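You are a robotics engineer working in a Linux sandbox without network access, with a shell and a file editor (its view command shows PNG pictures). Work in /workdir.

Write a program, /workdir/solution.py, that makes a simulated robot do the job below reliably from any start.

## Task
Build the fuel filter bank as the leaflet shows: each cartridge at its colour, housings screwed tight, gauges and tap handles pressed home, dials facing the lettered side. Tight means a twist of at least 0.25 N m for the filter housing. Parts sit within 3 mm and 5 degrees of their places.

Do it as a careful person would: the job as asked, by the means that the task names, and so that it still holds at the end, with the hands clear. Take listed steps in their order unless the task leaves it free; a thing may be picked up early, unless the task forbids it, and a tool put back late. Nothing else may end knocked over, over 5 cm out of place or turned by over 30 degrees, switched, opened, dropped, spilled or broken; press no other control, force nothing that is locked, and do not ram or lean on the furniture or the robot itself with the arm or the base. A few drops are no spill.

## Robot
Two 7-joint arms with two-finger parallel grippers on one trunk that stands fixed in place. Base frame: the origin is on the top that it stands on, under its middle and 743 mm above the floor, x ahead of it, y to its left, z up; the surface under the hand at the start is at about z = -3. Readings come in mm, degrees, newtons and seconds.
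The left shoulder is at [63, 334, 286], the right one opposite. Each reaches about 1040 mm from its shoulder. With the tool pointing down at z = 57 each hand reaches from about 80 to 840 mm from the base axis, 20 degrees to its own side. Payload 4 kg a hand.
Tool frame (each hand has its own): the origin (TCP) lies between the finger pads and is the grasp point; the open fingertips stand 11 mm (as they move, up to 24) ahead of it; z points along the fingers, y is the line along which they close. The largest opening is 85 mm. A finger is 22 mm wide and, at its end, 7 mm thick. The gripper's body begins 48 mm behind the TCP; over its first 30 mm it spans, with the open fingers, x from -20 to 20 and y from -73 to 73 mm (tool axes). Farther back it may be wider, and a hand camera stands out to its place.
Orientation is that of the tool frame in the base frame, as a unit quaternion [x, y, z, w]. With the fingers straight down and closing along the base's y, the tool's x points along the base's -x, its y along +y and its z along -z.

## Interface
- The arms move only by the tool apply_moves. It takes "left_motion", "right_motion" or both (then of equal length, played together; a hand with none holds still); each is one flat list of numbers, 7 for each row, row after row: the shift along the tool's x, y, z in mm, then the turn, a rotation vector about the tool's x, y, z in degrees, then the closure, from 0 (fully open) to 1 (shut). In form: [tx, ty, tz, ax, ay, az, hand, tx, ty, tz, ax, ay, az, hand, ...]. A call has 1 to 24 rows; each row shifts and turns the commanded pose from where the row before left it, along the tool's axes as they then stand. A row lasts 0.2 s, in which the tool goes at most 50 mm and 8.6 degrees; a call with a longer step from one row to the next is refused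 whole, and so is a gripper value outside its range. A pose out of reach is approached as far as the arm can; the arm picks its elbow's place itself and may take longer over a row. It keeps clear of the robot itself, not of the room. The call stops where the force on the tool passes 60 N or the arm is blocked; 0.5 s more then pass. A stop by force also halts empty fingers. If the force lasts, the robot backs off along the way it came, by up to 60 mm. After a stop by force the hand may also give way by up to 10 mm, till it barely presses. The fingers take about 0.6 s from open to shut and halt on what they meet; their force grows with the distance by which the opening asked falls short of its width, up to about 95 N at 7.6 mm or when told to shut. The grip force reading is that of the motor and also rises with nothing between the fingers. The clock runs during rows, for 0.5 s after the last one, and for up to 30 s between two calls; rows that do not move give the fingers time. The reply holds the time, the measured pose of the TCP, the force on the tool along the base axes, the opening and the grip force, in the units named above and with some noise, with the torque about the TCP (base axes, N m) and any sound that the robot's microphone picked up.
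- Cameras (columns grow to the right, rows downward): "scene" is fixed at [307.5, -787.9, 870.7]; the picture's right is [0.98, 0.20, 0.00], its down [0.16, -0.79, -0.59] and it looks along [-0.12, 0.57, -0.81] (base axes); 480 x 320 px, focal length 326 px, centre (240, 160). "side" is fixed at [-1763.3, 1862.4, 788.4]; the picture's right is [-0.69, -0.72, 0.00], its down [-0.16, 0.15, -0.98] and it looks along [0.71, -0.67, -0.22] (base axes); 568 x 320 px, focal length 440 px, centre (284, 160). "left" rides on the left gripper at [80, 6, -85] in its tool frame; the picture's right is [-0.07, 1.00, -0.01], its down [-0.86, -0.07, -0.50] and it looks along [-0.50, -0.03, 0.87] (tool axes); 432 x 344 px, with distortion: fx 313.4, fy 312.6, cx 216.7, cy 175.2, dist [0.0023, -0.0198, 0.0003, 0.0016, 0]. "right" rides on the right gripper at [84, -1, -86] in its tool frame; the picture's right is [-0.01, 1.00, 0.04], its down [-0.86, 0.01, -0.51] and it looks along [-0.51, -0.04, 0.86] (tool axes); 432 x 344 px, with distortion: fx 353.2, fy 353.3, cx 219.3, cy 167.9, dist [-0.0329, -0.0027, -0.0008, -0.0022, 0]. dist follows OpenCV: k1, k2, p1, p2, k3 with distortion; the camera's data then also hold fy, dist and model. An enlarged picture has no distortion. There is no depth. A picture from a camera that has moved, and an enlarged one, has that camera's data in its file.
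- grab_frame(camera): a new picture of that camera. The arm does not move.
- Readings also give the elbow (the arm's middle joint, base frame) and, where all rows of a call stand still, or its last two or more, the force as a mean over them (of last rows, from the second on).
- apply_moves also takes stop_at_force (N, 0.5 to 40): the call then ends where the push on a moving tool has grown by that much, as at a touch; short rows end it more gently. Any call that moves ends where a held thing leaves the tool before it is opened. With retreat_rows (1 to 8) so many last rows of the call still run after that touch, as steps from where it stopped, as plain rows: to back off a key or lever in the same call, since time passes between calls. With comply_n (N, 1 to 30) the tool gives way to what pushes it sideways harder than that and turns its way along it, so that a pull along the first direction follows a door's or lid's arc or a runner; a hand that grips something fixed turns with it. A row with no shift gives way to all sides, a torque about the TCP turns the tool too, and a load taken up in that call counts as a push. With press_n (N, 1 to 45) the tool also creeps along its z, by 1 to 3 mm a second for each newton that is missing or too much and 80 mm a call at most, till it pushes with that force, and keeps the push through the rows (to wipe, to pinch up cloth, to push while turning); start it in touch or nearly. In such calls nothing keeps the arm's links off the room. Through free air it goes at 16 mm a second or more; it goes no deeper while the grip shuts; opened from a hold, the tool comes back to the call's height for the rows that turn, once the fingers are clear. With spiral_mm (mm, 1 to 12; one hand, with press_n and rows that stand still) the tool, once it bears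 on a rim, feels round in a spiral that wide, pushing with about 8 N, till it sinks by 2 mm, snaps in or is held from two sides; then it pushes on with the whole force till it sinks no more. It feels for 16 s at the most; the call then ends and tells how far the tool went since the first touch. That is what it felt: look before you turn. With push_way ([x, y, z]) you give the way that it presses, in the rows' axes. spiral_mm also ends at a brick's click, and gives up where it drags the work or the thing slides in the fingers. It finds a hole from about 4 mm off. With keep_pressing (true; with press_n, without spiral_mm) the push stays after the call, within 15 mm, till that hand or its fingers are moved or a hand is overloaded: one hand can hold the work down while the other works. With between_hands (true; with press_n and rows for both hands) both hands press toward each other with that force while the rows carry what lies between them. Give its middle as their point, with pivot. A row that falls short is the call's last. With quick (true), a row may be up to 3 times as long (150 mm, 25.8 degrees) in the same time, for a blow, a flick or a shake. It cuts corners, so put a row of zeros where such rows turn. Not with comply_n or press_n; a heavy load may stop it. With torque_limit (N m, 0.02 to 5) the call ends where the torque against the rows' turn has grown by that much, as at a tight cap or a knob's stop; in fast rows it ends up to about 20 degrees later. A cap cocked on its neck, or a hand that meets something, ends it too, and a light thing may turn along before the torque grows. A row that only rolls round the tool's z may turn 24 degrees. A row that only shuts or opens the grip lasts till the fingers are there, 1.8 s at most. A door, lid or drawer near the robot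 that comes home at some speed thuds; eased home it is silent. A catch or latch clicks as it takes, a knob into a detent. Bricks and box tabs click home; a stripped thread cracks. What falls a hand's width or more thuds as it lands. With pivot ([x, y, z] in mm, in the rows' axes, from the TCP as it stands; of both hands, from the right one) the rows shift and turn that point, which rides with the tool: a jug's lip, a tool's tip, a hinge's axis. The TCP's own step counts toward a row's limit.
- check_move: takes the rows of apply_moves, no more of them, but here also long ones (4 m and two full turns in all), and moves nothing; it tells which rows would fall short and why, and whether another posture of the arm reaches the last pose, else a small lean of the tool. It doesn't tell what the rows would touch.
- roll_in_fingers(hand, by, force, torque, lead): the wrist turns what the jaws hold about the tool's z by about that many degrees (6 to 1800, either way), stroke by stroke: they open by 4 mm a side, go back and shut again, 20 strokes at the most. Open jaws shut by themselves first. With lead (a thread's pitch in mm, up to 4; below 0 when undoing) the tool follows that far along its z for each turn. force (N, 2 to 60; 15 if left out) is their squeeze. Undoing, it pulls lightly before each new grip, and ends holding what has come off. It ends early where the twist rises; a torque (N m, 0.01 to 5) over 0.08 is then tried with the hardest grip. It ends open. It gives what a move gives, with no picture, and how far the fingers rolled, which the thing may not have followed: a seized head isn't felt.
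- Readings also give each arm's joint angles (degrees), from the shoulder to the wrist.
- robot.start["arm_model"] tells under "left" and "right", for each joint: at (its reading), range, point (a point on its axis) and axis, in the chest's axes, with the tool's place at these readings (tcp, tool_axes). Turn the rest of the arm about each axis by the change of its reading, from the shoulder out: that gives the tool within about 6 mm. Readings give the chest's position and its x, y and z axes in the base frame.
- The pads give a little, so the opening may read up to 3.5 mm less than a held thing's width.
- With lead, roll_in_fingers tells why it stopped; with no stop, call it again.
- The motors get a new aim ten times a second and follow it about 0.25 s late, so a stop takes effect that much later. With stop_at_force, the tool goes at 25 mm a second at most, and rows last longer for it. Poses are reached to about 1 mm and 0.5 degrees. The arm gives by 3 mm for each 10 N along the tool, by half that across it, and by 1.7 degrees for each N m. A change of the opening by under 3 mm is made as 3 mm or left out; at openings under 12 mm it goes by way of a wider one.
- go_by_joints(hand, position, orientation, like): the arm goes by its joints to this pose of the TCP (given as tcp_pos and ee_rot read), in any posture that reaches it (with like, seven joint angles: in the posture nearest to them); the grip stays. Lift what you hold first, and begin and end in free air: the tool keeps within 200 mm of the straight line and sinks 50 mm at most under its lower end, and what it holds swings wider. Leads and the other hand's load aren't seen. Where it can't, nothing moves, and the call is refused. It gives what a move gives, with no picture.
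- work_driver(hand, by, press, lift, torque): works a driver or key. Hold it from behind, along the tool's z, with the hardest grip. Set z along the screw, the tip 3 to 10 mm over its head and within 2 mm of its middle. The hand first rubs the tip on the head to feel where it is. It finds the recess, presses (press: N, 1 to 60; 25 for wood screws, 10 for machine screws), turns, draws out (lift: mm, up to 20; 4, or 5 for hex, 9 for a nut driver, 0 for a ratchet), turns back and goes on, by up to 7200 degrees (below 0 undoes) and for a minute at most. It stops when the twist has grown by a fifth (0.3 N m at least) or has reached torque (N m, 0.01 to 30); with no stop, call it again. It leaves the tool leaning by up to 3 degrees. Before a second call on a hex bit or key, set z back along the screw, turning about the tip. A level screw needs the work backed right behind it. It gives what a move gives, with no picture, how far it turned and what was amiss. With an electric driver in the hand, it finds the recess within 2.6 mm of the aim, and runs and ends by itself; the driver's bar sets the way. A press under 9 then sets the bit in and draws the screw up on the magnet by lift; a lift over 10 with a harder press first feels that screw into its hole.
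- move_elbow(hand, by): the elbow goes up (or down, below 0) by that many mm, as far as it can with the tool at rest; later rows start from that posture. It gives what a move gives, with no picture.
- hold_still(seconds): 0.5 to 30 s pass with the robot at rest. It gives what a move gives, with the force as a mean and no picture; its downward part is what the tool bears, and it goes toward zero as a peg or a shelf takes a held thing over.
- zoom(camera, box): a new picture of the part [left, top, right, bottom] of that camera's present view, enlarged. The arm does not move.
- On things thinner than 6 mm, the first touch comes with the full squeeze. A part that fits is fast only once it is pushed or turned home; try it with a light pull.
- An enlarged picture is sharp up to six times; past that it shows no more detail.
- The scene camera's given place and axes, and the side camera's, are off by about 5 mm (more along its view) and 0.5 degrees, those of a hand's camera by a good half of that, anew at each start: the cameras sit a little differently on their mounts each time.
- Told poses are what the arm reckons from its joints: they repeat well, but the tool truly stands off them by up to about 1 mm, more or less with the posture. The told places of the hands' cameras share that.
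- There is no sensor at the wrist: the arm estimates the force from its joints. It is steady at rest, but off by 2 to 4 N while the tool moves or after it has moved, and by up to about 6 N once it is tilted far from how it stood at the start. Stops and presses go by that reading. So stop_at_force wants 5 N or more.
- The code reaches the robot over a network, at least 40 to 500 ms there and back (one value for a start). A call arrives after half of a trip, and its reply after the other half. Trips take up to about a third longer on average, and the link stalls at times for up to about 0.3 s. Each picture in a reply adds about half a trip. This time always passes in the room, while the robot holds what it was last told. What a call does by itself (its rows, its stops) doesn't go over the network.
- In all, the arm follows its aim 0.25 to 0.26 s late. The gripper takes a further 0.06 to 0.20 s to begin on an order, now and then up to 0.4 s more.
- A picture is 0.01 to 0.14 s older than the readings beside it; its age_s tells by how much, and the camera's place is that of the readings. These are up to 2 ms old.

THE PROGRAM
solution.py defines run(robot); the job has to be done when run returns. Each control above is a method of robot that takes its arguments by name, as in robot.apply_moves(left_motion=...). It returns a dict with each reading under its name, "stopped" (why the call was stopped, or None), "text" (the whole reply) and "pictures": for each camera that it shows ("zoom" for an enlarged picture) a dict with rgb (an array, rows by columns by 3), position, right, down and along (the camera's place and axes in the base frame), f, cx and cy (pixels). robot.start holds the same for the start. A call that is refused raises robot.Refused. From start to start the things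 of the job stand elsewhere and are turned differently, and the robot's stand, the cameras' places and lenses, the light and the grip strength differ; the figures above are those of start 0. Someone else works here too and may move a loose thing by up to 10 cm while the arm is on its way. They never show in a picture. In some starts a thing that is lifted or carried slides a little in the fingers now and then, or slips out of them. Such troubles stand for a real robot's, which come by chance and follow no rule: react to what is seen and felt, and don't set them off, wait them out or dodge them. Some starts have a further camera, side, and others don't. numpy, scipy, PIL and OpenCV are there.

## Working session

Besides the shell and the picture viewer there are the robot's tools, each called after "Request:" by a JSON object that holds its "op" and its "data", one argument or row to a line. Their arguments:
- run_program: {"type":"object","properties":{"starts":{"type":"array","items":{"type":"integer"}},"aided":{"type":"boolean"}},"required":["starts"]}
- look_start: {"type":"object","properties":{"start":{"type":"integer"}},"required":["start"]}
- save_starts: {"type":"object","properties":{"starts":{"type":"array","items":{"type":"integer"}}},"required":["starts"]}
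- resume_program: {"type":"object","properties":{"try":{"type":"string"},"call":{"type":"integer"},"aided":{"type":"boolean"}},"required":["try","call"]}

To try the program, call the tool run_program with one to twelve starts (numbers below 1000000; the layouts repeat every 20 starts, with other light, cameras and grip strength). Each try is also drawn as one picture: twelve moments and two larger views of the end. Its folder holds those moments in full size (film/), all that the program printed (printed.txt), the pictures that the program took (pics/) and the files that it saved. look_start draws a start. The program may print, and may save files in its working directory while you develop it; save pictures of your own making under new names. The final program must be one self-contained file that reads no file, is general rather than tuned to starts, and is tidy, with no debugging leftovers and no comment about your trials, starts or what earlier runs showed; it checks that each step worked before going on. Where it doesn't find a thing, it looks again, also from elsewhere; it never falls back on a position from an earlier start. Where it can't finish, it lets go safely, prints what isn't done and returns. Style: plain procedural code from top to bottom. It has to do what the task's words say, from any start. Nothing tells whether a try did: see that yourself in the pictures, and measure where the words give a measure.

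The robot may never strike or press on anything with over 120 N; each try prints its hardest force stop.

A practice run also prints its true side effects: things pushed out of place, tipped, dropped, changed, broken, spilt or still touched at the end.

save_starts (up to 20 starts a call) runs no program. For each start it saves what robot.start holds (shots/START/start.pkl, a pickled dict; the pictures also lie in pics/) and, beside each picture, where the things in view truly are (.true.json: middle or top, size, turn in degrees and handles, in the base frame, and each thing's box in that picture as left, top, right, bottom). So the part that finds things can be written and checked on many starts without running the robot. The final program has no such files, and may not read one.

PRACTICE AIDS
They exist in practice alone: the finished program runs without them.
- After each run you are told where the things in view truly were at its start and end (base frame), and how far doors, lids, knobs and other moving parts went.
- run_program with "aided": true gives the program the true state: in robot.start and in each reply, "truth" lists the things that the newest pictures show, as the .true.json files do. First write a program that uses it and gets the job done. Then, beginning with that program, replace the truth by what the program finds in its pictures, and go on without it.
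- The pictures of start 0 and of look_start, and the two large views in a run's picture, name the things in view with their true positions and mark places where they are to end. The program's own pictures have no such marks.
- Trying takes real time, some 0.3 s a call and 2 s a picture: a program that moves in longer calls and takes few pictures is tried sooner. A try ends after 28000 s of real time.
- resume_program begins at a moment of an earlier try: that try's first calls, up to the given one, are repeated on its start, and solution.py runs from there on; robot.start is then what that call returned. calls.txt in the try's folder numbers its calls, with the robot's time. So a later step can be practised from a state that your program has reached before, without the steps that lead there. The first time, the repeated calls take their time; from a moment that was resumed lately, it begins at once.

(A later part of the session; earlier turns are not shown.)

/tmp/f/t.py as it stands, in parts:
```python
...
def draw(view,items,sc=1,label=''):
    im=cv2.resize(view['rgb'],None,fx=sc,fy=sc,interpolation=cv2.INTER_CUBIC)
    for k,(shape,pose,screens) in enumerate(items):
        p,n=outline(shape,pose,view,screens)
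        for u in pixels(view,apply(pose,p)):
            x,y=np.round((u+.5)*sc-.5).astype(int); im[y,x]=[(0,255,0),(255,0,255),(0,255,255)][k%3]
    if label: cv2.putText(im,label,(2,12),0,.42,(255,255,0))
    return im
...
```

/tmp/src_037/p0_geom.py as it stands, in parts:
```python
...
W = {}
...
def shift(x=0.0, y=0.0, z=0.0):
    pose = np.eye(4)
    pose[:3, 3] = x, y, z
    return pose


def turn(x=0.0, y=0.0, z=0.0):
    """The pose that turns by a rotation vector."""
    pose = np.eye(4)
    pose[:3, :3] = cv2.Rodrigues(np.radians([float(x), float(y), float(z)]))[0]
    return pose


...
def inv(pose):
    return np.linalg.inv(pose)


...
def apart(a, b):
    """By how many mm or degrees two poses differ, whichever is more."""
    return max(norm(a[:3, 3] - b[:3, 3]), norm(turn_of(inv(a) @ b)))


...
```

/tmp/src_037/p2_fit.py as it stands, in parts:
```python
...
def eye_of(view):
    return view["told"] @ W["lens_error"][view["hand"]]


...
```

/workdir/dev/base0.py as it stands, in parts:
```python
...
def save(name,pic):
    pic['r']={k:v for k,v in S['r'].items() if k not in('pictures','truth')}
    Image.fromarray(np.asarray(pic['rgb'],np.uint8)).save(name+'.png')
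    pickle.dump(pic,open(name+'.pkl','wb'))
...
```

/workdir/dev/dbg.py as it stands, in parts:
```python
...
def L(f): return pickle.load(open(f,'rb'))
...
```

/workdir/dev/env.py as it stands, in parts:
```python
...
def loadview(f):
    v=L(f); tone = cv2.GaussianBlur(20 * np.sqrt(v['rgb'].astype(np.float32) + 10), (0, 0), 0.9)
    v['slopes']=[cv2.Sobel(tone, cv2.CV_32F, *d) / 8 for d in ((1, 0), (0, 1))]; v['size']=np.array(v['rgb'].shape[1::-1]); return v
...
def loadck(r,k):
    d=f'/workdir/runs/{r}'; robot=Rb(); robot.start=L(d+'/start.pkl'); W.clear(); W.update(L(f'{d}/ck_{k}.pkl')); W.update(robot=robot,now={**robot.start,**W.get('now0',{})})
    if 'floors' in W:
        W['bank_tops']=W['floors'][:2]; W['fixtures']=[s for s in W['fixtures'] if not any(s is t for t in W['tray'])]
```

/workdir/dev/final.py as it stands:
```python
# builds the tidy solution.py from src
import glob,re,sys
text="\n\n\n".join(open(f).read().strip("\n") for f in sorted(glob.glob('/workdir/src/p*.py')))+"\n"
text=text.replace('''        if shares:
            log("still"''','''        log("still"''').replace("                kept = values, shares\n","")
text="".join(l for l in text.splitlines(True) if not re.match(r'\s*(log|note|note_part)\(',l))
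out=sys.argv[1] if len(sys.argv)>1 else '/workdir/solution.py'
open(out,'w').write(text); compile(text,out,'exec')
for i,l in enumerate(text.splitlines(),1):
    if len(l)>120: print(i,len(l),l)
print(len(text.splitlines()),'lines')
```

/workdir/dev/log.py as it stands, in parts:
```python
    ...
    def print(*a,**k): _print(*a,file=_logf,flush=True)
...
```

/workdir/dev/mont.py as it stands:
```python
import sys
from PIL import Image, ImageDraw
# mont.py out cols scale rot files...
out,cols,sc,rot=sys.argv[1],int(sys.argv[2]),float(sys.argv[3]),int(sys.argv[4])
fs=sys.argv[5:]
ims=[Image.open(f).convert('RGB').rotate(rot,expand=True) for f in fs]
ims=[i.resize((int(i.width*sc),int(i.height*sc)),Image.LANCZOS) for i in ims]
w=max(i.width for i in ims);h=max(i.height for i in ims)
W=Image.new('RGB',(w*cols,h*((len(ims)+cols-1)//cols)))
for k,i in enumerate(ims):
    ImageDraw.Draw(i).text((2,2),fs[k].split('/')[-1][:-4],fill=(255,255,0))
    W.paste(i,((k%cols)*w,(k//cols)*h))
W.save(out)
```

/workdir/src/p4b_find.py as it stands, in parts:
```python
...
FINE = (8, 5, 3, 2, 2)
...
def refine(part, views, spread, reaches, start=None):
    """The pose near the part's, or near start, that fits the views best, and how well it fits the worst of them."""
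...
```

```bash
cd /workdir && python3 dev/final.py && grep -n -A45 "SEAT 1 " runs/040_start117/log.txt | cut -c1-220 | head -80; ls runs/040_start117/views | sed -n 1,200p | tr '\n' ' ' | cut -c1-1500; ls runs/040_start117/fits | head -40 | tr '\n' ' '; sed -n 186,204p src/p4b_find.py; cat dev/log.py | head -70
```

```text
2205 lines
160:SEAT 1 ('ring', None) wall 903
161-CHECKPOINT 1 call 157
162-   #158 t311.3 apply l  p[249.5, 6.8, 135.3] F[-0.1, 0.5, 0.7] M[0.15, 0.03, -0.25] w5.9 g0.0  
163-   #159 t313.9 go_by r  p[187.2, -479.0, 400.0] F[-1.1, 1.1, 1.5] M[-0.06, -0.09, -0.05] w85.3 g0.1  
164-   #160 t319.8 go_by l  p[221.6, -326.1, 163.1] F[1.9, 0.4, -0.1] M[-0.06, 0.51, -0.17] w5.9 g0.1  
165-   #161 t321.1 go_by l  p[240.7, -370.5, 86.6] F[0.0, 0.4, 1.1] M[0.12, 0.22, 0.15] w5.9 g0.0  
166-   #162 t322.1 apply l  p[240.8, -370.3, 87.2] F[1.1, 1.3, 0.7] M[-0.13, 0.36, -0.12] w12.7 g0.0  
167-   #163 t323.1 hold_ l {'seconds': 0.5} p[240.7, -370.3, 87.1] F[1.1, 1.1, 0.7] M[-0.1, 0.36, -0.12] w12.7 g0.0  
168-  LOG confirm ring [ 235. -413.   11.] [0.94] [-1.   0.7  0.2] [-0.  0. -0.]
169-  LOG still ring [ 233. -487.   11.] [0.92]
170-  LOG still plug [ 322. -396.   15.] [0.81]
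171-   #166 t325.4 apply l {'stop_at_force': 8} p[246.2, -384.2, 61.3] F[-0.3, 1.6, -1.1] M[-0.32, 0.06, -0.08] w12.7 g0.0  
172-   #167 t327.3 apply l {'stop_at_force': 8} p[252.7, -398.5, 36.1] F[0.8, 0.8, -1.0] M[0.03, 0.2, -0.07] w12.7 g0.1  
173-   #168 t328.1 apply l  p[252.6, -398.4, 36.3] F[0.8, 0.8, -0.8] M[0.05, 0.21, -0.07] w12.7 g0.0  
174-   #169 t329.2 hold_ l {'seconds': 0.5} p[252.6, -398.5, 36.3] F[0.8, 0.9, -0.9] M[0.02, 0.19, -0.07] w12.7 g0.1  
175-   #170 t330.4 apply l {'stop_at_force': 8} p[252.5, -398.7, 35.9] F[0.3, 1.9, 2.1] M[0.08, 0.18, -0.09] w12.7 g0.4  
176-   #171 t331.1 apply l  p[252.5, -398.7, 35.9] F[0.5, 1.3, 1.6] M[0.04, 0.18, -0.11] w12.7 g0.2  
177-  LOG ring depth [ 0.  -0.3 -0.4]
178-   #172 t332.1 apply l  p[253.8, -398.2, 35.7] F[2.6, 1.0, 2.1] M[-0.07, 0.25, -0.12] w4.3 g26.9  
179-   #173 t334.1 apply l  p[252.6, -399.1, 135.6] F[0.4, -0.1, -1.5] M[-0.01, 0.11, -0.2] w4.3 g27.5  
180-   #174 t335.1 hold_ l {'seconds': 0.5} p[252.7, -399.1, 135.6] F[0.7, 0.0, -1.2] M[-0.01, 0.18, -0.24] w4.3 g27.3  
181-  FIT in hand [-2.24  0.    0.15 -0.54 -1.    0.05  0.    0.    0.  ] [0.91]
182-   #176 t340.8 go_by l  p[280.9, -70.5, 153.4] F[-0.3, -0.6, 0.0] M[0.2, 0.07, 0.02] w4.3 g28.0  
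183-   #177 t341.9 hold_ l {'seconds': 0.5} p[280.9, -70.6, 153.4] F[-0.5, -0.7, 0.1] M[0.21, 0.05, 0.01] w4.3 g27.8  
184-  FIT in hand [-0.47  0.01  0.13  0.03 -0.1   0.01  0.    0.    0.  ] [0.88]
185-  FIT seat [-0.56 -0.49  0.04] [0.81]
186-   #179 t345.4 apply l {'stop_at_force': 8} p[280.1, -71.0, 92.4] F[-0.7, 1.2, 1.4] M[-0.08, 0.02, -0.17] w4.1 g27.0  
187-   #180 t346.1 apply l  p[280.3, -71.1, 92.8] F[-0.7, 1.0, 1.4] M[-0.06, 0.01, -0.17] w4.1 g27.5  
188-   #181 t347.2 hold_ l {'seconds': 0.5} p[280.3, -71.1, 92.7] F[-0.8, 1.0, 1.4] M[-0.07, 0.0, -0.16] w4.1 g27.1  
189-   #182 t349.2 apply l {'stop_at_force': 8} p[280.4, -71.5, 84.2] F[-0.3, 0.4, 1.4] M[0.0, 0.26, 0.04] w4.1 g27.3  
190-  LOG lowered ring [-0.1 -0.4 29.1]
191-   #183 t350.3 hold_ l {'seconds': 0.5} p[280.4, -71.5, 84.4] F[-0.2, 0.3, 1.5] M[0.02, 0.29, 0.05] w4.1 g27.3  
192-   #184 t351.2 apply l  p[280.4, -71.6, 84.4] F[-0.2, 0.4, 1.4] M[0.02, 0.29, 0.02] w12.7 g0.0  
193-   #185 t352.7 apply l  p[247.8, -70.8, 135.1] F[1.4, 1.2, 1.1] M[0.11, 0.33, -0.51] w12.7 g0.0  
194-   #186 t353.8 hold_ l {'seconds': 0.5} p[248.0, -70.6, 134.7] F[1.5, 1.2, 1.0] M[0.12, 0.33, -0.5] w12.7 g0.0  
195-  LOG clings 0.09 [-0.3 -0.5  0.3]
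196-   #188 t355.1 hold_ l {'seconds': 0.5} p[248.0, -70.6, 134.8] F[1.5, 1.2, 1.0] M[0.12, 0.34, -0.51] w12.7 g0.0  
197-  LOG on seat ring [-0.6  0.3 -2.6] [-6.6  5.9 -0.1] 0.47
198-   #190 t359.3 go_by l  p[404.1, 340.8, 289.4] F[0.1, -2.7, -0.6] M[0.6, -0.18, 0.07] w12.7 g0.1  
199-   #191 t363.1 go_by l  p[187.6, 479.2, 400.5] F[-0.1, -1.3, -1.2] M[0.29, -0.09, -0.11] w12.7 g0.0  
200-   #192 t366.3 go_by r  p[329.9, -316.8, 321.7] F[0.0, -0.8, 0.1] M[0.04, -0.04, -0.06] w85.3 g0.0  
201-   #193 t369.3 go_by r  p[240.3, -69.9, 237.1] F[0.2, 0.8, 0.7] M[-0.07, 0.12, -0.06] w85.3 g0.1  
202-   #194 t370.4 hold_ r {'seconds': 0.5} p[240.8, -70.0, 237.4] F[0.3, 0.7, 0.7] M[-0.07, 0.15, -0.08] w85.3 g0.0  
203-  LOG on seat ring [-0.7 -0.1 -1. ] [-7.8 -0.5  0.1] 0.56
204-SEAT 2 ('ring', None) wall 989
205-CHECKPOINT 2 call 195
0002.pkl 0003.pkl 0004.pkl 0006.pkl 0007.pkl 0008.pkl 0013.pkl 0016.pkl 0019.pkl 0022.pkl 0025.pkl 0028.pkl 0031.pkl 0034.pkl 0037.pkl 0040.pkl 0043.pkl 0046.pkl 0049.pkl 0052.pkl 0055.pkl 0058.pkl 0061.pkl 0064.pkl 0068.pkl 0069.pkl 0070.pkl 0073.pkl 0074.pkl 0075.pkl 0081.pkl 0082.pkl 0083.pkl 0086.pkl 0087.pkl 0088.pkl 0091.part 0091.pkl 0095.part 0095.pkl 0098.part 0098.pkl 0101.part 0101.pkl 0104.part 0104.pkl 0107.part 0107.pkl 0110.part 0110.pkl 0113.part 0113.pkl 0116.part 0116.pkl 0119.part 0119.pkl 0122.pkl 0130.pkl 0131.part 0131.pkl 0141.pkl 0144.pkl 0155.part 0155.pkl 0157.part 0157.pkl 0164.pkl 0165.part 0165.pkl 0175.pkl 0178.pkl 0187.part 0187.pkl 0189.part 0189.pkl 0195.part 0195.pkl 0203.pkl 0204.part 0204.pkl 0214.pkl 0217.pkl 0228.part 0228.pkl 0230.part 0230.pkl 0237.pkl 0238.part 0238.pkl 0246.pkl 0249.pkl 0259.part 0259.pkl 0264.pkl 0265.part 0265.pkl 0277.pkl 0280.pkl 0290.part 0290.pkl 0295.pkl 0296.part 0296.pkl 0304.pkl 0307.pkl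 0317.part 0317.pkl 0321.pkl 0322.part 0322.pkl 0330.pkl 0334.pkl 0344.part 0344.pkl 0349.pkl 0350.part 0350.pkl 0358.pkl 0361.pkl 0371.part 0371.pkl 0383.part 0383.pkl 0396.part 0396.pkl 0408.part 0408.pkl 0420.part 0420.pkl 0422.part 0422.pkl 0434.part 0434.pkl 0446.part 0446.pkl 0458.part 0458.pkl 0470.part 0470.pkl 0472.part 0472.pkl 0484.part 0484.pkl 0496.part 0496.pkl 0508.part 0508.pkl 0520.part 0520.pkl 0522.part 0522.pkl 0534.part 0534.pkl 0546.part 0546.pkl 0558.part 0558.pkl 0570.part 0570.pkl 0572.part 0572.pkl 0
0088_001_calibrate.png 0091_confirm.png 0095_confirm.png 0098_confirm.png 0101_confirm.png 0104_confirm.png 0107_confirm.png 0110_confirm.png 0113_confirm.png 0116_confirm.png 0119_confirm.png 0131_confirm.png 0141_002_inhand.png 0144_003_inhand.png 0144_004_seat.png 0155_clings.png 0157_onseat.png 0165_confirm.png 0175_005_inhand.png 0178_006_inhand.png 0178_007_seat.png 0187_clings.png 0189_onseat.png 0195_onseat.png 0204_confirm.png 0214_008_inhand.png 0217_009_inhand.png 0217_010_seat.png 0228_clings.png 0230_onseat.png 0238_confirm.png 0246_011_inhand.png 0249_012_inhand.png 0249_013_seat.png 0259_onseat.png 0265_confirm.png 0277_014_inhand.png 0280_015_inhand.png 0280_016_seat.png 0290_onseat.png 

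def beside(part):
    """The solids round a part that rise above its foot."""
    centre, foot = middle_of(part), corners_of(shape_of(part))[:, 2].min()
    return [solid for solid in obstacles(but=part)
            if distance(solid, centre) < 350 and corners_of([solid])[:, 2].max() > foot + 1.5]


def refine(part, views, spread, reaches, start=None):
    """The pose near the part's, or near start, that fits the views best, and how well it fits the worst of them."""
    start, centre = part["pose"] if start is None else start, middle_of(part)
    others = beside(part)
    terms = [(W["shapes"][part["kind"]], view,
              lambda values, eye=inv(eye_of(view)): eye @ nudge(start, values, centre),
              screens_in(view, others)) for view in views]
    values, shares = fit(terms, spread, reaches)
    return nudge(start, values, centre), min(shares, default=0)

# ---- dev logging
if not globals().get('FAKE'):
    _logf=open('log.txt','w'); _print=print
    def print(*a,**k): _print(*a,file=_logf,flush=True)
_call=call; W['n']=0
def call(control,**a):
    t=time.time()
    try: r=_call(control,**a)
    except Exception as e:
        print('   REFUSED',control,e,np.round(a.get('like',0)),np.round(a.get('position',0))); raise
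    W['n']+=1
    if control not in('zoom','grab_frame','check_move'):
        h=a.get('hand') or ('left' if 'left_motion' in a else 'right' if 'right_motion' in a else W.get('lasth','left')); W['lasth']=h
        ex=' | '.join(l for l in r['text'].split('\n') if not l.startswith(('t:','left_','right_','chest','left joints','right joints')))
        o={k:v for k,v in a.items() if k not in('left_motion','right_motion','hand','position','orientation','like')}
        print(f"   #{W['n']} t{r['t']} {control[:5]} {h[0]} {o or ''} p{r[h+'_tcp_pos']} F{r[h+'_ft_force']} M{r[h+'_ft_torque']} w{r[h+'_gripper_width']} g{r[h+'_grasp_force']}",('STOP '+r['stopped']) if r['stopped'] else '',ex,flush=True)
    return r
_look=look
def look(hand,*a,**k):
    v=_look(hand,*a,**k); v['n']=W['n']
    os.makedirs('views',exist_ok=True)
    pickle.dump({**{k:x for k,x in v.items() if k!='slopes'},'tool':tool(hand),'opening':opening(hand)},open(f"views/{W['n']:04d}.pkl",'wb'))
    return v
def note(what,terms,values,shares):
    print('  FIT',what,np.round(values,2),np.round(shares,2))
    os.makedirs('fits',exist_ok=True); W['nf']=W.get('nf',0)+1
    s,v,wh,sc=terms[-1]
    Image.fromarray(draw(v,[(s,wh(values),sc)],1,f"{W['n']} {what} {shares[-1]:.2f}")).save(f"fits/{W['n']:04d}_{W['nf']%1000:03d}_{what.replace(' ','')}.png")
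def note_part(what,part,v,pose,share):
    os.makedirs('fits',exist_ok=True)
    pickle.dump((part,pose),open(f"views/{v['n']:04d}.part",'wb'))
    Image.fromarray(draw(v,[(W['shapes'][part['kind']],inv(eye_of(v))@pose,screens_in(v,beside(part)))],1,f"     {what} {share:.2f}")).save(f"fits/{W['n']:04d}_{what.replace(' ','')}.png")
def checkpoint(name):
    pickle.dump({**{k:v for k,v in W.items() if k not in('robot','now')},'now0':{k:v for k,v in W['now'].items() if k!='pictures'}},open(f'ck_{name}.pkl','wb')); print('CHECKPOINT',name,'call',W['n'])
def truth(kind=''):
    r=call('grab_frame',camera='scene')
    for t in r.get('truth',[]):
        if kind in t['name']: print('  TRUE',t['name'],t['centre'],apply(inv(W['bank']),t['centre']),t['yaw'],t['tilt'],t['foot_top_z'])
def log(*a): print('  LOG',*a)
```

```bash
cd /workdir && python3 dev/mont.py v/m.png 3 0.7 0 runs/040_start117/fits/0157_onseat.png runs/040_start117/fits/0189_onseat.png runs/040_start117/fits/0195_onseat.png; grep -h "on seat ring" runs/0{3,4}*/log.txt | wc -l; for d in runs/0{3[1-9],4}*; do [ -f $d/log.txt ] && grep "on seat ring" $d/log.txt | awk -v d=$d '{ if ($NF<0.86) print d, $0}'; done
```

```text
105
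runs/031_start45   LOG on seat ring [-0.6  0.  11. ] [-5.9 -9.3 -0.2] 0.51
runs/033_start53   LOG on seat ring [0.6 0.1 9.1] [-1.9 -0.2 -0. ] 0.39
runs/033_start54   LOG on seat ring [-0.8 -2.6  6.6] [13.2 20.6 -0.5] 0.72
runs/033_start56   LOG on seat ring [-0.5 -0.5  2.9] [-7.7  6.8  0.1] 0.84
runs/033_start58   LOG on seat ring [ 0.4 -0.5  6.7] [ -8.9 -14.6  -0.1] 0.81
runs/033_start71   LOG on seat ring [-0.2  0.  -0.6] [-1.1  1.2  0.1] 0.84
runs/040_start117   LOG on seat ring [-0.6  0.3 -2.6] [-6.6  5.9 -0.1] 0.47
runs/040_start117   LOG on seat ring [-0.7 -0.1 -1. ] [-7.8 -0.5  0.1] 0.56
runs/040_start118   LOG on seat ring [ 1.8 -1.9 -3.6] [ 6.7 -8.1 -0. ] 0.6
runs/040_start118   LOG on seat ring [ 1.4 -2.6  0.8] [ 1.8  4.5 -0.3] 0.84
```

View /workdir/v/m.png

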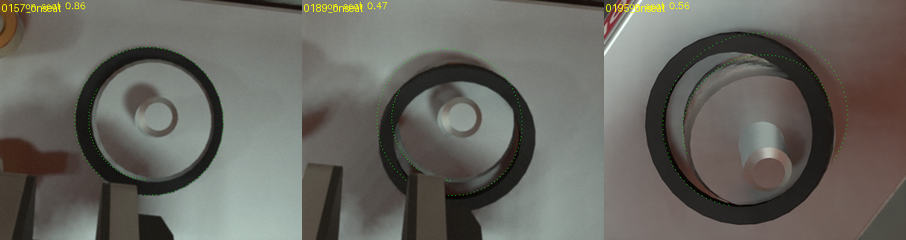

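```bash
cd /workdir && for d in 031_start45 033_start53 033_start54 033_start56 033_start58 040_start118; do echo == $d; grep -n -B1 "on seat ring\|LOG wipe\|LOG felt ring" runs/$d/log.txt | grep -v '^--' | cut -c1-110; ls runs/$d/fits | grep onseat | head -7 | tr '\n' ' '; echo; done
```

```text
== 031_start45
46-   #137 t346.4 hold_ r {'seconds': 0.5} p[228.9, 102.5, 126.8] F[-0.1, 0.4, -0.1] M[0.0, -0.22, -0.13] w12.
47:  LOG on seat ring [-0.3  0.8  1.1] [2.2 1.9 0.1] 0.97
127-   #206 t445.6 hold_ l {'seconds': 0.5} p[226.6, 16.9, 137.4] F[0.9, 2.1, -2.5] M[-0.31, -0.3, -0.12] w12.
128:  LOG on seat ring [-0.6  0.  11. ] [-5.9 -9.3 -0.2] 0.51
134-   #213 t469.9 hold_ r {'seconds': 0.5} p[230.4, 37.3, 242.0] F[-0.3, 0.8, -1.5] M[0.0, 0.0, -0.07] w84.8 
135:  LOG on seat ring [-2.1  0.  10.3] [23.   5.8  1. ] 0.99
142-   #221 t483.6 apply r {'stop_at_force': 8} p[258.3, -6.2, 71.1] F[-0.2, 0.0, 3.0] M[0.09, 0.08, -0.02] w2
143:  LOG wipe [-0.3  0.2 14.4]
148-   #225 t489.6 apply r {'press_n': 10, 'push_way': [-0.0, -0.0, 0.9999999999999999]} p[258.7, -5.8, 56.9] 
149:  LOG felt ring [0.1 0.6 0.2]
153-   #229 t493.9 hold_ r {'seconds': 0.5} p[258.4, -6.2, 117.7] F[0.2, -0.5, -1.0] M[0.03, 0.08, -0.23] w55.
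154:  LOG on seat ring [-0.7  0.3  0.5] [ 0.3  1.3 -0. ] 0.9
193-   #263 t551.6 hold_ r {'seconds': 0.5} p[218.3, -59.0, 135.7] F[0.6, -0.8, -0.7] M[0.07, -0.1, -0.04] w12
194:  LOG on seat ring [0.  0.1 6.7] [-0.1  3.4  0. ] 0.98
200-   #270 t565.9 apply r {'stop_at_force': 8} p[249.5, -82.2, 69.7] F[0.3, 1.8, 0.3] M[-0.19, 0.14, 0.02] w2
201:  LOG wipe [-0.2  0.4 13. ]
206-   #274 t572.0 apply r {'press_n': 10, 'push_way': [0.0002321457875545843, 0.00399450855137026, 0.99999199
207:  LOG felt ring [-0.2 -0.1  0.3]
211-   #278 t576.5 hold_ r {'seconds': 0.5} p[249.7, -82.9, 117.8] F[-0.2, 0.5, -0.4] M[-0.01, 0.07, -0.13] w5
212:  LOG on seat ring [-0.2 -0.4  0.3] [0.7 0.3 0. ] 0.91
0138_onseat.png 0207_onseat.png 0214_onseat.png 0230_onseat.png 0264_onseat.png 0279_onseat.png 
== 033_start53
188-   #174 t516.6 hold_ r {'seconds': 0.5} p[239.7, 52.1, 132.8] F[0.5, -0.9, -0.8] M[0.04, -0.01, 0.12] w12.
189:  LOG on seat ring [-0.1 -0.5  1.6] [-5.7  5.1  0.1] 0.91
226-   #206 t567.4 hold_ r {'seconds': 0.5} p[241.1, -26.8, 133.5] F[1.0, -1.7, -1.3] M[0.12, 0.06, 0.12] w12.
227:  LOG on seat ring [ 0.3 -0.9  0.9] [ 7.6 11.9 -0.2] 0.93
265-   #239 t640.4 hold_ l {'seconds': 0.5} p[261.6, -70.3, 140.1] F[-1.1, 0.6, -0.5] M[-0.01, -0.25, -0.24] w
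266:  LOG on seat ring [0.6 0.1 9.1] [-1.9 -0.2 -0. ] 0.39
272-   #246 t667.2 hold_ r {'seconds': 0.5} p[220.0, -91.2, 238.7] F[0.5, -0.7, 0.3] M[0.29, 0.18, -0.02] w84.
273:  LOG on seat ring [-1.5  0.2 11. ] [17.2  5.2  0.5] 0.93
280-   #254 t684.9 apply r {'stop_at_force': 8} p[276.7, -81.8, 66.6] F[-0.1, -0.6, 1.8] M[0.13, 0.17, 0.22] w
281:  LOG wipe [-0.5  0.1 13.2]
286-   #258 t692.4 apply r {'press_n': 10, 'push_way': [0.0027999944000112013, 0.0003999992000016004, 0.999996
287:  LOG felt ring [1.1 0.7 0.3]
291-   #262 t698.0 hold_ r {'seconds': 0.5} p[277.2, -82.5, 114.1] F[0.3, -1.1, -0.5] M[0.11, 0.21, -0.06] w55
292:  LOG on seat ring [ 1.2 -0.7  1.1] [-0.7  1.9 -0. ] 0.98
0175_onseat.png 0207_onseat.png 0240_onseat.png 0247_onseat.png 0263_onseat.png 0294_onseat.png 0341_onseat.png 
== 033_start54
158-   #156 t347.3 hold_ r {'seconds': 0.5} p[235.3, 6.6, 137.9] F[2.2, -0.4, 0.3] M[0.14, 0.15, -0.16] w14.1 
159:  LOG on seat ring [-0.8 -2.6  6.6] [13.2 20.6 -0.5] 0.72
165-   #163 t362.6 apply r {'stop_at_force': 8} p[275.4, -9.5, 71.0] F[1.3, 0.4, 0.4] M[-0.1, 0.17, -0.07] w34
166:  LOG wipe [ 0.4  0.6 15.2]
171-   #167 t369.6 apply r {'press_n': 10, 'push_way': [7.203191013619012e-05, -0.008247653710593793, 0.999965
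172:  LOG felt ring [ 0.4  0.6 -1.2]
176-   #171 t375.0 hold_ r {'seconds': 0.5} p[274.3, -10.8, 113.1] F[0.8, 0.7, -1.2] M[-0.07, 0.04, -0.11] w60
177:  LOG on seat ring [ 0.7  1.2 -0.4] [ 1.1 -0.8  0.1] 0.86
215-   #204 t432.3 hold_ l {'seconds': 0.5} p[243.4, -73.9, 140.5] F[0.4, 0.4, 0.0] M[-0.09, -0.11, 0.09] w14.
216:  LOG on seat ring [0.  0.1 5.3] [ 0.6 12.2  0.1] 0.97
222-   #211 t447.6 apply l {'stop_at_force': 8} p[279.2, -94.7, 69.1] F[0.0, 0.1, 0.9] M[0.17, 0.0, 0.02] w34.
223:  LOG wipe [-0.2  0.5 13.4]
228-   #215 t454.9 apply l {'press_n': 10, 'push_way': [0.0019487781161211925, 0.002048715455409459, 0.9999960
229:  LOG felt ring [ 0.5 -1.2 -1. ]
233-   #219 t460.1 hold_ l {'seconds': 0.5} p[278.9, -94.4, 113.7] F[1.1, -0.1, 0.7] M[-0.03, 0.06, 0.07] w60.
234:  LOG on seat ring [-0.6 -0.2 -0.5] [1.4 0.2 0.1] 0.93
272-   #253 t524.3 hold_ r {'seconds': 0.5} p[321.1, -154.7, 138.1] F[0.6, 2.3, -3.0] M[-0.15, 0.22, 0.16] w14
273:  LOG on seat ring [-0.1  0.3  6. ] [ 4.4 15.1  0.7] 0.9
279-   #260 t546.4 apply r {'stop_at_force': 8} p[284.3, -180.4, 70.7] F[1.1, 0.9, -0.6] M[-0.09, 0.08, -0.14]
280:  LOG wipe [ 0.5 -0.1 15. ]
285-   #264 t553.4 apply r {'press_n': 10, 'push_way': [0.0019898664947720964, -0.0002101971649407144, 0.99999
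286:  LOG felt ring [-0.7  0.4 -0.9]
290-   #268 t558.8 hold_ r {'seconds': 0.5} p[283.5, -180.6, 115.7] F[1.3, 1.2, 0.0] M[-0.16, 0.1, -0.32] w60.
291:  LOG on seat ring [-0.   1.1  0.3] [ 1.6 -0.9 -0.1] 0.92
0157_onseat.png 0172_onseat.png 0205_onseat.png 0220_onseat.png 0254_onseat.png 0269_onseat.png 0296_onseat.png 
== 033_start56
147-   #141 t315.1 hold_ r {'seconds': 0.5} p[251.5, 81.1, 130.8] F[0.5, -1.6, -0.2] M[0.24, 0.07, -0.05] w12.
148:  LOG on seat ring [ 0.4 -1.   0.4] [ 8.2 -5.6 -0. ] 0.92
187-   #175 t356.6 hold_ r {'seconds': 0.5} p[249.7, 2.7, 134.0] F[0.9, -2.2, 2.2] M[0.29, 0.23, -0.03] w12.8 
188:  LOG on seat ring [-0.5 -0.5  2.9] [-7.7  6.8  0.1] 0.84
194-   #182 t373.4 apply r {'stop_at_force': 8} p[287.0, -14.8, 65.5] F[-0.7, -1.3, -0.1] M[0.12, -0.1, 0.01] 
195:  LOG wipe [-0.2  0.2 13. ]
200-   #186 t379.8 apply r {'press_n': 10, 'push_way': [-0.005202205735231739, 0.0022249433759914203, 0.999983
201:  LOG felt ring [ 0.2 -0.4 -0.3]
205-   #190 t384.2 hold_ r {'seconds': 0.5} p[287.3, -14.7, 111.3] F[1.4, 0.4, 2.2] M[0.02, 0.19, -0.19] w57.0
206:  LOG on seat ring [-0.2 -0.5  0.7] [2.3 1.3 0. ] 0.94
245-   #225 t431.9 hold_ r {'seconds': 0.5} p[250.7, -72.9, 131.7] F[-0.5, 0.6, 0.0] M[0.03, -0.09, -0.04] w12
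246:  LOG on seat ring [-0.7 -1.2  1.2] [-6.1 -0.4  0.3] 0.95
0142_onseat.png 0176_onseat.png 0191_onseat.png 0226_onseat.png 0254_onseat.png 0285_onseat.png 0312_onseat.png 
== 033_start58
150-   #148 t317.3 hold_ r {'seconds': 0.5} p[238.5, 8.1, 130.8] F[1.5, 0.4, -0.7] M[0.06, 0.26, -0.07] w12.7 
151:  LOG on seat ring [-0.2  0.3 -0.7] [ 4.2 -3.3  0.1] 0.89
188-   #181 t372.2 hold_ l {'seconds': 0.5} p[247.6, -68.7, 131.5] F[2.2, 2.1, -2.8] M[-0.43, -0.06, -0.08] w1
189:  LOG on seat ring [ 0.4 -0.5  6.7] [ -8.9 -14.6  -0.1] 0.81
195-   #188 t387.1 apply l {'stop_at_force': 8} p[287.1, -88.8, 65.9] F[0.7, 1.6, 2.0] M[-0.44, 0.1, 0.04] w30
196:  LOG wipe [ 0.3 -0.3 13.7]
201-   #192 t394.4 apply l {'press_n': 10, 'push_way': [-0.0019534983332215807, 0.0004323315983359236, 0.99999
202:  LOG felt ring [ 0.  -0.5 -5.5]
207-   #197 t400.1 hold_ l {'seconds': 0.5} p[286.8, -88.9, 107.0] F[0.6, 1.7, 1.1] M[-0.46, 0.0, 0.18] w56.0 
208:  LOG on seat ring [ 0.  -0.6 -1. ] [0.3 0.  0. ] 0.87
244-   #229 t457.4 hold_ r {'seconds': 0.5} p[329.4, -142.4, 131.4] F[-0.3, 1.5, 0.9] M[0.02, -0.08, 0.09] w12
245:  LOG on seat ring [-0.5 -0.   1.3] [-4.2  5.9  0.1] 0.99
0149_onseat.png 0182_onseat.png 0198_onseat.png 0230_onseat.png 0260_onseat.png 0287_onseat.png 0316_onseat.png 
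== 040_start118
229-   #223 t526.1 hold_ r {'seconds': 0.5} p[244.7, -36.8, 132.9] F[2.0, -0.5, -1.0] M[0.01, 0.15, 0.16] w12.
230:  LOG on seat ring [ 1.8 -1.9 -3.6] [ 6.7 -8.1 -0. ] 0.6
273-   #261 t577.6 hold_ r {'seconds': 0.5} p[249.5, -68.1, 131.8] F[-0.5, 0.8, -0.7] M[-0.19, -0.25, 0.04] w1
274:  LOG on seat ring [ 1.4 -2.6  0.8] [ 1.8  4.5 -0.3] 0.84
340-   #323 t684.2 hold_ l {'seconds': 0.5} p[258.4, -192.7, 130.7] F[1.0, -0.2, 1.0] M[0.3, 0.28, -0.17] w12.
341:  LOG on seat ring [-0.  -2.5 -0. ] [ 6.1 -2.4 -0.4] 0.89
0224_onseat.png 0262_onseat.png 0324_onseat.png 0389_onseat.png 0418_onseat.png 0451_onseat.png 0488_onseat.png 
```

```bash
cd /workdir && python3 dev/mont.py v/m.png 4 0.7 0 runs/040_start118/fits/0{224,262,324}_onseat.png runs/033_start53/fits/0{207,240,247}_onseat.png runs/033_start54/fits/0157_onseat.png runs/033_start56/fits/0142_onseat.png; ls runs/040_start118; grep -i "ring" runs/040_start118/*.txt | grep -v log.txt | head
```

```text
calls.txt
ck_0.pkl
ck_1.pkl
ck_10.pkl
ck_11.pkl
ck_12.pkl
ck_13.pkl
ck_14.pkl
ck_15.pkl
ck_16.pkl
ck_17.pkl
ck_18.pkl
ck_2.pkl
ck_3.pkl
ck_4.pkl
ck_5.pkl
ck_6.pkl
ck_7.pkl
ck_8.pkl
ck_9.pkl
film
film.png
fits
log.txt
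pics
printed.txt
solution.py
start.pkl
views
runs/040_start118/printed.txt:Setback with a ring: there is no way to the seat.
```

View /workdir/v/m.png

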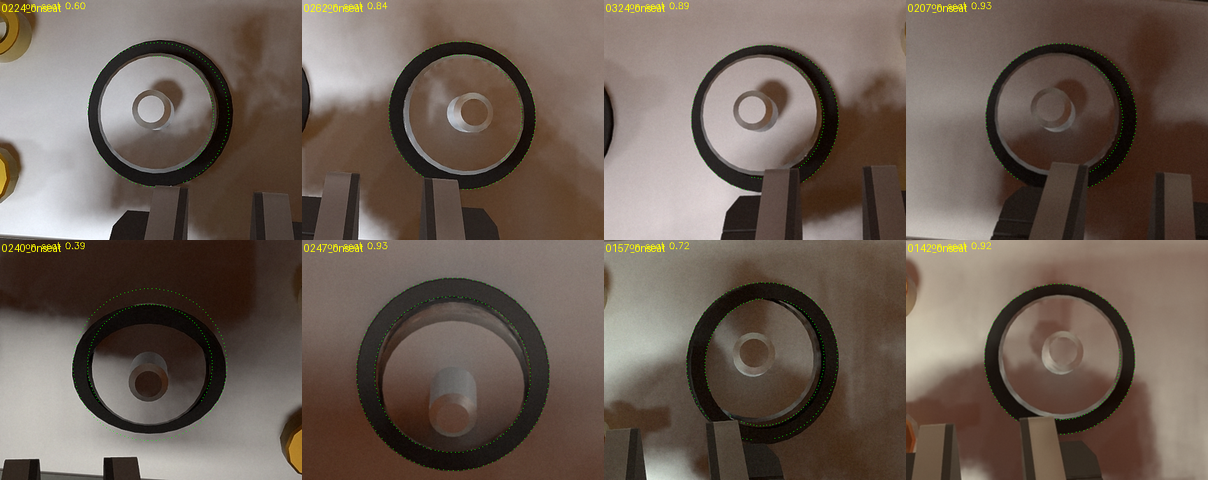

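```bash
cd /workdir && cat > dev/t_ring2.py <<'EOF'
exec(open('/workdir/dev/env.py').read())
import time
loadck('040_start117',2)
part=[p for p in W['parts'] if p['kind']=='ring' and p['done']]
p0,_=L('/workdir/runs/040_start117/views/0195.part')
part=min(part,key=lambda p:apart(p['pose'],p0['pose']))
V=[loadview(f'/workdir/runs/040_start117/views/{n}.pkl') for n in ('0189','0195')]
for views in (V,V[:1],V[1:]):
    t=time.time(); res=[]
    for a in range(0,360,45):
        for off,up,tilt in ((3,8,18),(9,8,18),(9,14,0)):
            st=part['pose']@turn(z=a)@shift(off,0,up)@turn(y=tilt)@turn(z=-a)
            pose,share=refine(part,views,(3,3,2,5,5,0.1),(12,)+FINE,st)
            res.append((share,a,off,tilt,pose))
    res.sort(key=lambda r:-r[0])
    for r in res[:4]: print(round(r[0],2),r[1:4],np.round(r[4][:3,3]-part['pose'][:3,3],1),np.round(r[4][:3,2],2))
    print(time.time()-t)
    if len(views)==2:
        ims=[draw(v,[(W['shapes']['ring'],inv(eye_of(v))@res[0][4],[])],1,'') for v in V]
        Image.fromarray(np.hstack(ims)).save('/workdir/v/m.png')
EOF
python3 dev/t_ring2.py; sed -n 1,125p src/p5_plan.py
```

```text
0.67 (270, 9, 0) [-6.  -0.8 10.3] [-0.4  -0.05  0.92]
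0.53 (270, 9, 18) [-6.1 -1.2  9.4] [-0.39 -0.03  0.92]
0.29 (270, 3, 18) [-4.8 -0.7  7.5] [-0.36  0.02  0.93]
0.26 (315, 3, 18) [-3.1 -2.6  8.3] [-0.13 -0.15  0.98]
1.292210340499878
0.98 (270, 9, 0) [-6.2 -1.2  9.7] [-0.39 -0.05  0.92]
0.97 (270, 9, 18) [-6.2 -1.3  9.7] [-0.4  -0.05  0.92]
0.44 (270, 3, 18) [-2.4  2.   7.4] [-0.33  0.06  0.94]
0.39 (225, 3, 18) [-2.3  2.1  6. ] [-0.35  0.23  0.91]
0.6858162879943848
0.99 (270, 9, 0) [-6.1 -0.7 10.6] [-0.4  -0.05  0.91]
0.41 (270, 3, 18) [-5.4 -0.9  8.3] [-0.31  0.01  0.95]
0.33 (315, 3, 18) [-3.7 -2.4  8.6] [-0.15 -0.17  0.97]
0.33 (225, 3, 18) [-1.   1.1  8.3] [-0.14  0.22  0.96]
0.6392483711242676
# ---------------------------------------------------------------- choosing how to hold a part

# How each kind is held while it is fitted: the height of the grip on the part, the width there, and how far
# the fingertips reach below that height.
TOP_HOLDS = {"tube": (54.5, 17.0, 11), "cartridge": (55.5, 32.7, 10), "plug": (20.3, 14.0, 4.2),
             "housing": (85.0, 47.5, 11), "handle": (17.0, 15.0, 8), "gauge": (44.0, 17.8, 9)}

# The turns about its axis that make no difference to a fitted part.
SEAT_TURNS = {"handle": (0, 180), "gauge": (0,)}
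ANY_TURN = tuple(range(0, 360, 15))

# Holds for handing a part over or moving it, the best first: height, width, how far the fingertips must pass the
# part's axis, turns about that axis, angles between the hand and that axis, and turns of the hold about the part's y.
ACROSS, FROM_ABOVE, FROM_BELOW = (90, 105, 75, 120, 60, 135), (0, 15, 30), (180, 165, 150)
ALONG_X, ALONG_Y, SQUARE, END_TO_END = (90, 270), (0, 180), (0,), (90,)
SIDE_HOLDS = {
    "ring": [],
    "tube": [(20, 17.0, 1.5, ANY_TURN, ACROSS, SQUARE), (32.7, 65.5, 3, ALONG_X, ACROSS, END_TO_END)],
    "cartridge": [(20, 32.7, 3, ANY_TURN, ACROSS, SQUARE), (32.7, 65.5, 5, ALONG_X, ACROSS, END_TO_END)],
    "plug": [(10, 30.6, 2, ANY_TURN, ACROSS, SQUARE), (5, 11.6, 1, ANY_TURN, FROM_BELOW, SQUARE)],
    "housing": [(42, 47.0, 5, ANY_TURN, ACROSS, SQUARE), (22, 47.0, 5, ANY_TURN, ACROSS, SQUARE),
                (13, 47.5, 5, ANY_TURN, FROM_BELOW, SQUARE)],
    "handle": [(17, 42.4, -1, ALONG_X, ACROSS + FROM_BELOW + FROM_ABOVE, SQUARE), (1, 15.0, -2, ALONG_X, (90,), SQUARE),
               (12.5, 25.1, 2, ALONG_X, ACROSS, END_TO_END), (5, 15.0, 2, ALONG_Y, FROM_BELOW, SQUARE)],
    "gauge": [(41.7, 38.9, -3, ALONG_X, ACROSS, (0, 12, -12, 24, -24, 36, -36)),
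              (10.5, 15.8, 1.5, ANY_TURN, (90,), SQUARE), (30.6, 61.1, 2, ALONG_X, ACROSS, END_TO_END)],
}

APPROACH, LIFT, WAITING = 60.0, 100.0, 35.0


def make_hold(point, width, spin, tilt, depth, slack):
    """A hold: the tool's pose in the part's frame, the width held, and the opening with which the hand comes."""
    width *= W["scale"]
    pose = turn(z=spin) @ shift(*point) @ turn(y=180 + tilt) @ shift(z=depth - tip_reach(width))
    return {"pose": pose, "width": width, "open": min(width + slack, FULL_OPENING), "tilt": tilt, "spin": spin}


def depth_for(drop, tilt):
    """How far leaning fingers go past a point when their rounded corners end so far below it."""
    return (drop - 4.6 - 6.3 * abs(np.sin(np.radians(tilt)))) / np.cos(np.radians(tilt)) + 4.6


def on_corner(tilt, width):
    """The pose of a hand that has its fingertips at the origin; if it leans, their lower corners."""
    return turn(y=180 + tilt) @ shift(10.9 * np.sign(tilt), 0, -tip_reach(width))


def ring_holds(slack):
    """Pinches of a ring's wall by the corners of leaning fingers: a finger's whole width would wedge in the ring."""
    width, radius = 5 * W["scale"], 22 * W["scale"]
    return [{"pose": turn(z=spin) @ shift(1.5, side * radius, 0.4) @ on_corner(tilt, width), "width": width,
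             "open": width + slack, "tilt": tilt, "spin": spin, "top": True}
            for tilt, spin, side in itertools.product((32, 40, 47), ANY_TURN, (-1, 1))]


def top_holds(kind, slack):
    """Holds with which a part can be fitted. Leaning fingers take a low part with their lower corners."""
    if kind == "ring":
        return ring_holds(slack)
    height, width, drop = TOP_HOLDS[kind]
    holds, spins = [], (0, 180) if kind in SEAT_TURNS else ANY_TURN
    for tilt, spin in itertools.product((0, 6, -6, 12, -12, 24, -24, 36, -36), spins):
        point = (-0.24 * tilt if drop < 5 else 0, 0, height * W["scale"])
        holds.append(dict(make_hold(point, width, spin, tilt, depth_for(drop * W["scale"], tilt), slack), top=True))
    return holds


def side_holds(kind, slack, pose):
    """Side holds of a part that lies in this pose: as deep as the floor under it allows, and shallower."""
    lowest = corners_of(placed(W["shapes"][kind], pose))[:, 2].min()
    holds = []
    for rank, (height, width, least, spins, tilts, rolls) in enumerate(SIDE_HOLDS[kind]):
        for spin, tilt, side, rolled in itertools.product(spins, tilts, (1, -1), rolls):
            hold = make_hold((0, 0, 0), width, spin, side * tilt, 0, slack)
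            grip = shift(z=height * W["scale"]) @ turn(y=rolled) @ hold["pose"]
            if slant(pose @ grip) < 50:
                grip = grip @ shift(5 * (pose @ grip)[2, 0])
                tips = min(apply(pose @ grip, hand_skin(round(hold[gap])))[:, 2].min() for gap in ("width", "open"))
                deepest = min((tips - lowest - 2.2) / -(pose @ grip)[2, 2], 5 if tilt > 140 and kind == "plug" else 13)
                holds += [dict(hold, pose=grip @ shift(z=depth), top=False, rank=rank + abs(rolled) / 30 + step)
                          for step, depth in enumerate(np.arange(deepest, least, -3))]
    return holds


def pushing_holds(kind, width):
    """Ways to set the fingertips on a part's top; leaning fingers do it with their lower corners."""
    return [{"pose": shift(2 * np.sign(tilt), 0, height_of(kind)) @ on_corner(tilt, width), "width": width,
             "open": width, "tilt": tilt, "turns": (0, 180) if kind in SEAT_TURNS else ANY_TURN}
            for tilt in (0, 6, -6, 12, -12, 18, -18)]


def hand_clearance(pose, hold, solids, limit=9.0):
    """The room round a hand that comes to this pose, shuts on the hold and rises."""
    wide, shut = hand_skin(round(hold["open"])), hand_skin(round(hold["width"]))
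    for points in ([apply(pose, shut)] + [apply(pose @ shift(z=-back), wide) for back in (0, 20, 40, APPROACH)]
                   + [apply(shift(z=up) @ pose, shut) for up in (30, 65, LIFT)]):
        limit = clearance(points, solids, limit)
        if limit < 0:
            break
    return limit


def seat_plan(hand, part, hold):
    """The cheapest way for this hand to fit the part with this hold, or None."""
    kind, seat = part["kind"], part["seat"]
    solids = obstacles(but=part)
    points = hand_skin(round(min(hold["open"], hold["width"] + 12)))
    options = []
    for spin in hold.get("turns") or SEAT_TURNS.get(kind, ANY_TURN):
        pose = shift(z=seat["let_go"]) @ seat["pose"] @ turn(z=spin) @ hold["pose"]
        outward = pose[:3, 3] - WRIST_TO_TCP * pose[:3, 2] - SHOULDERS[hand]
        twist = abs((heading(pose[:3, 0]) - heading(outward) + 180) % 360 - 180)
        along_bank = abs(pose[:3, 0] @ W["bank"][:3, 0]) if kind not in SEAT_TURNS else 0
        unwanted = abs((spin - hold.get("best_turn", spin) + 90) % 180 - 90)
        options.append((0.1 * twist + 25 * along_bank + 3 * unwanted + 0.2 * max(0, 300 - norm(outward)), spin, pose))
    for cost, spin, pose in sorted(options, key=lambda option: option[0]):
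        if clearance(apply(shift(z=4) @ pose, points), solids, 2) < 1.5:
            continue
        angles = posture_for(hand, [shift(z=seat["mouths"][0] + WAITING) @ pose, pose])
        if angles is not None:
            return {"cost": cost + 2.5 * abs(hold["tilt"]), "goal": seat["pose"] @ turn(z=spin), "angles": angles}
    return None
```

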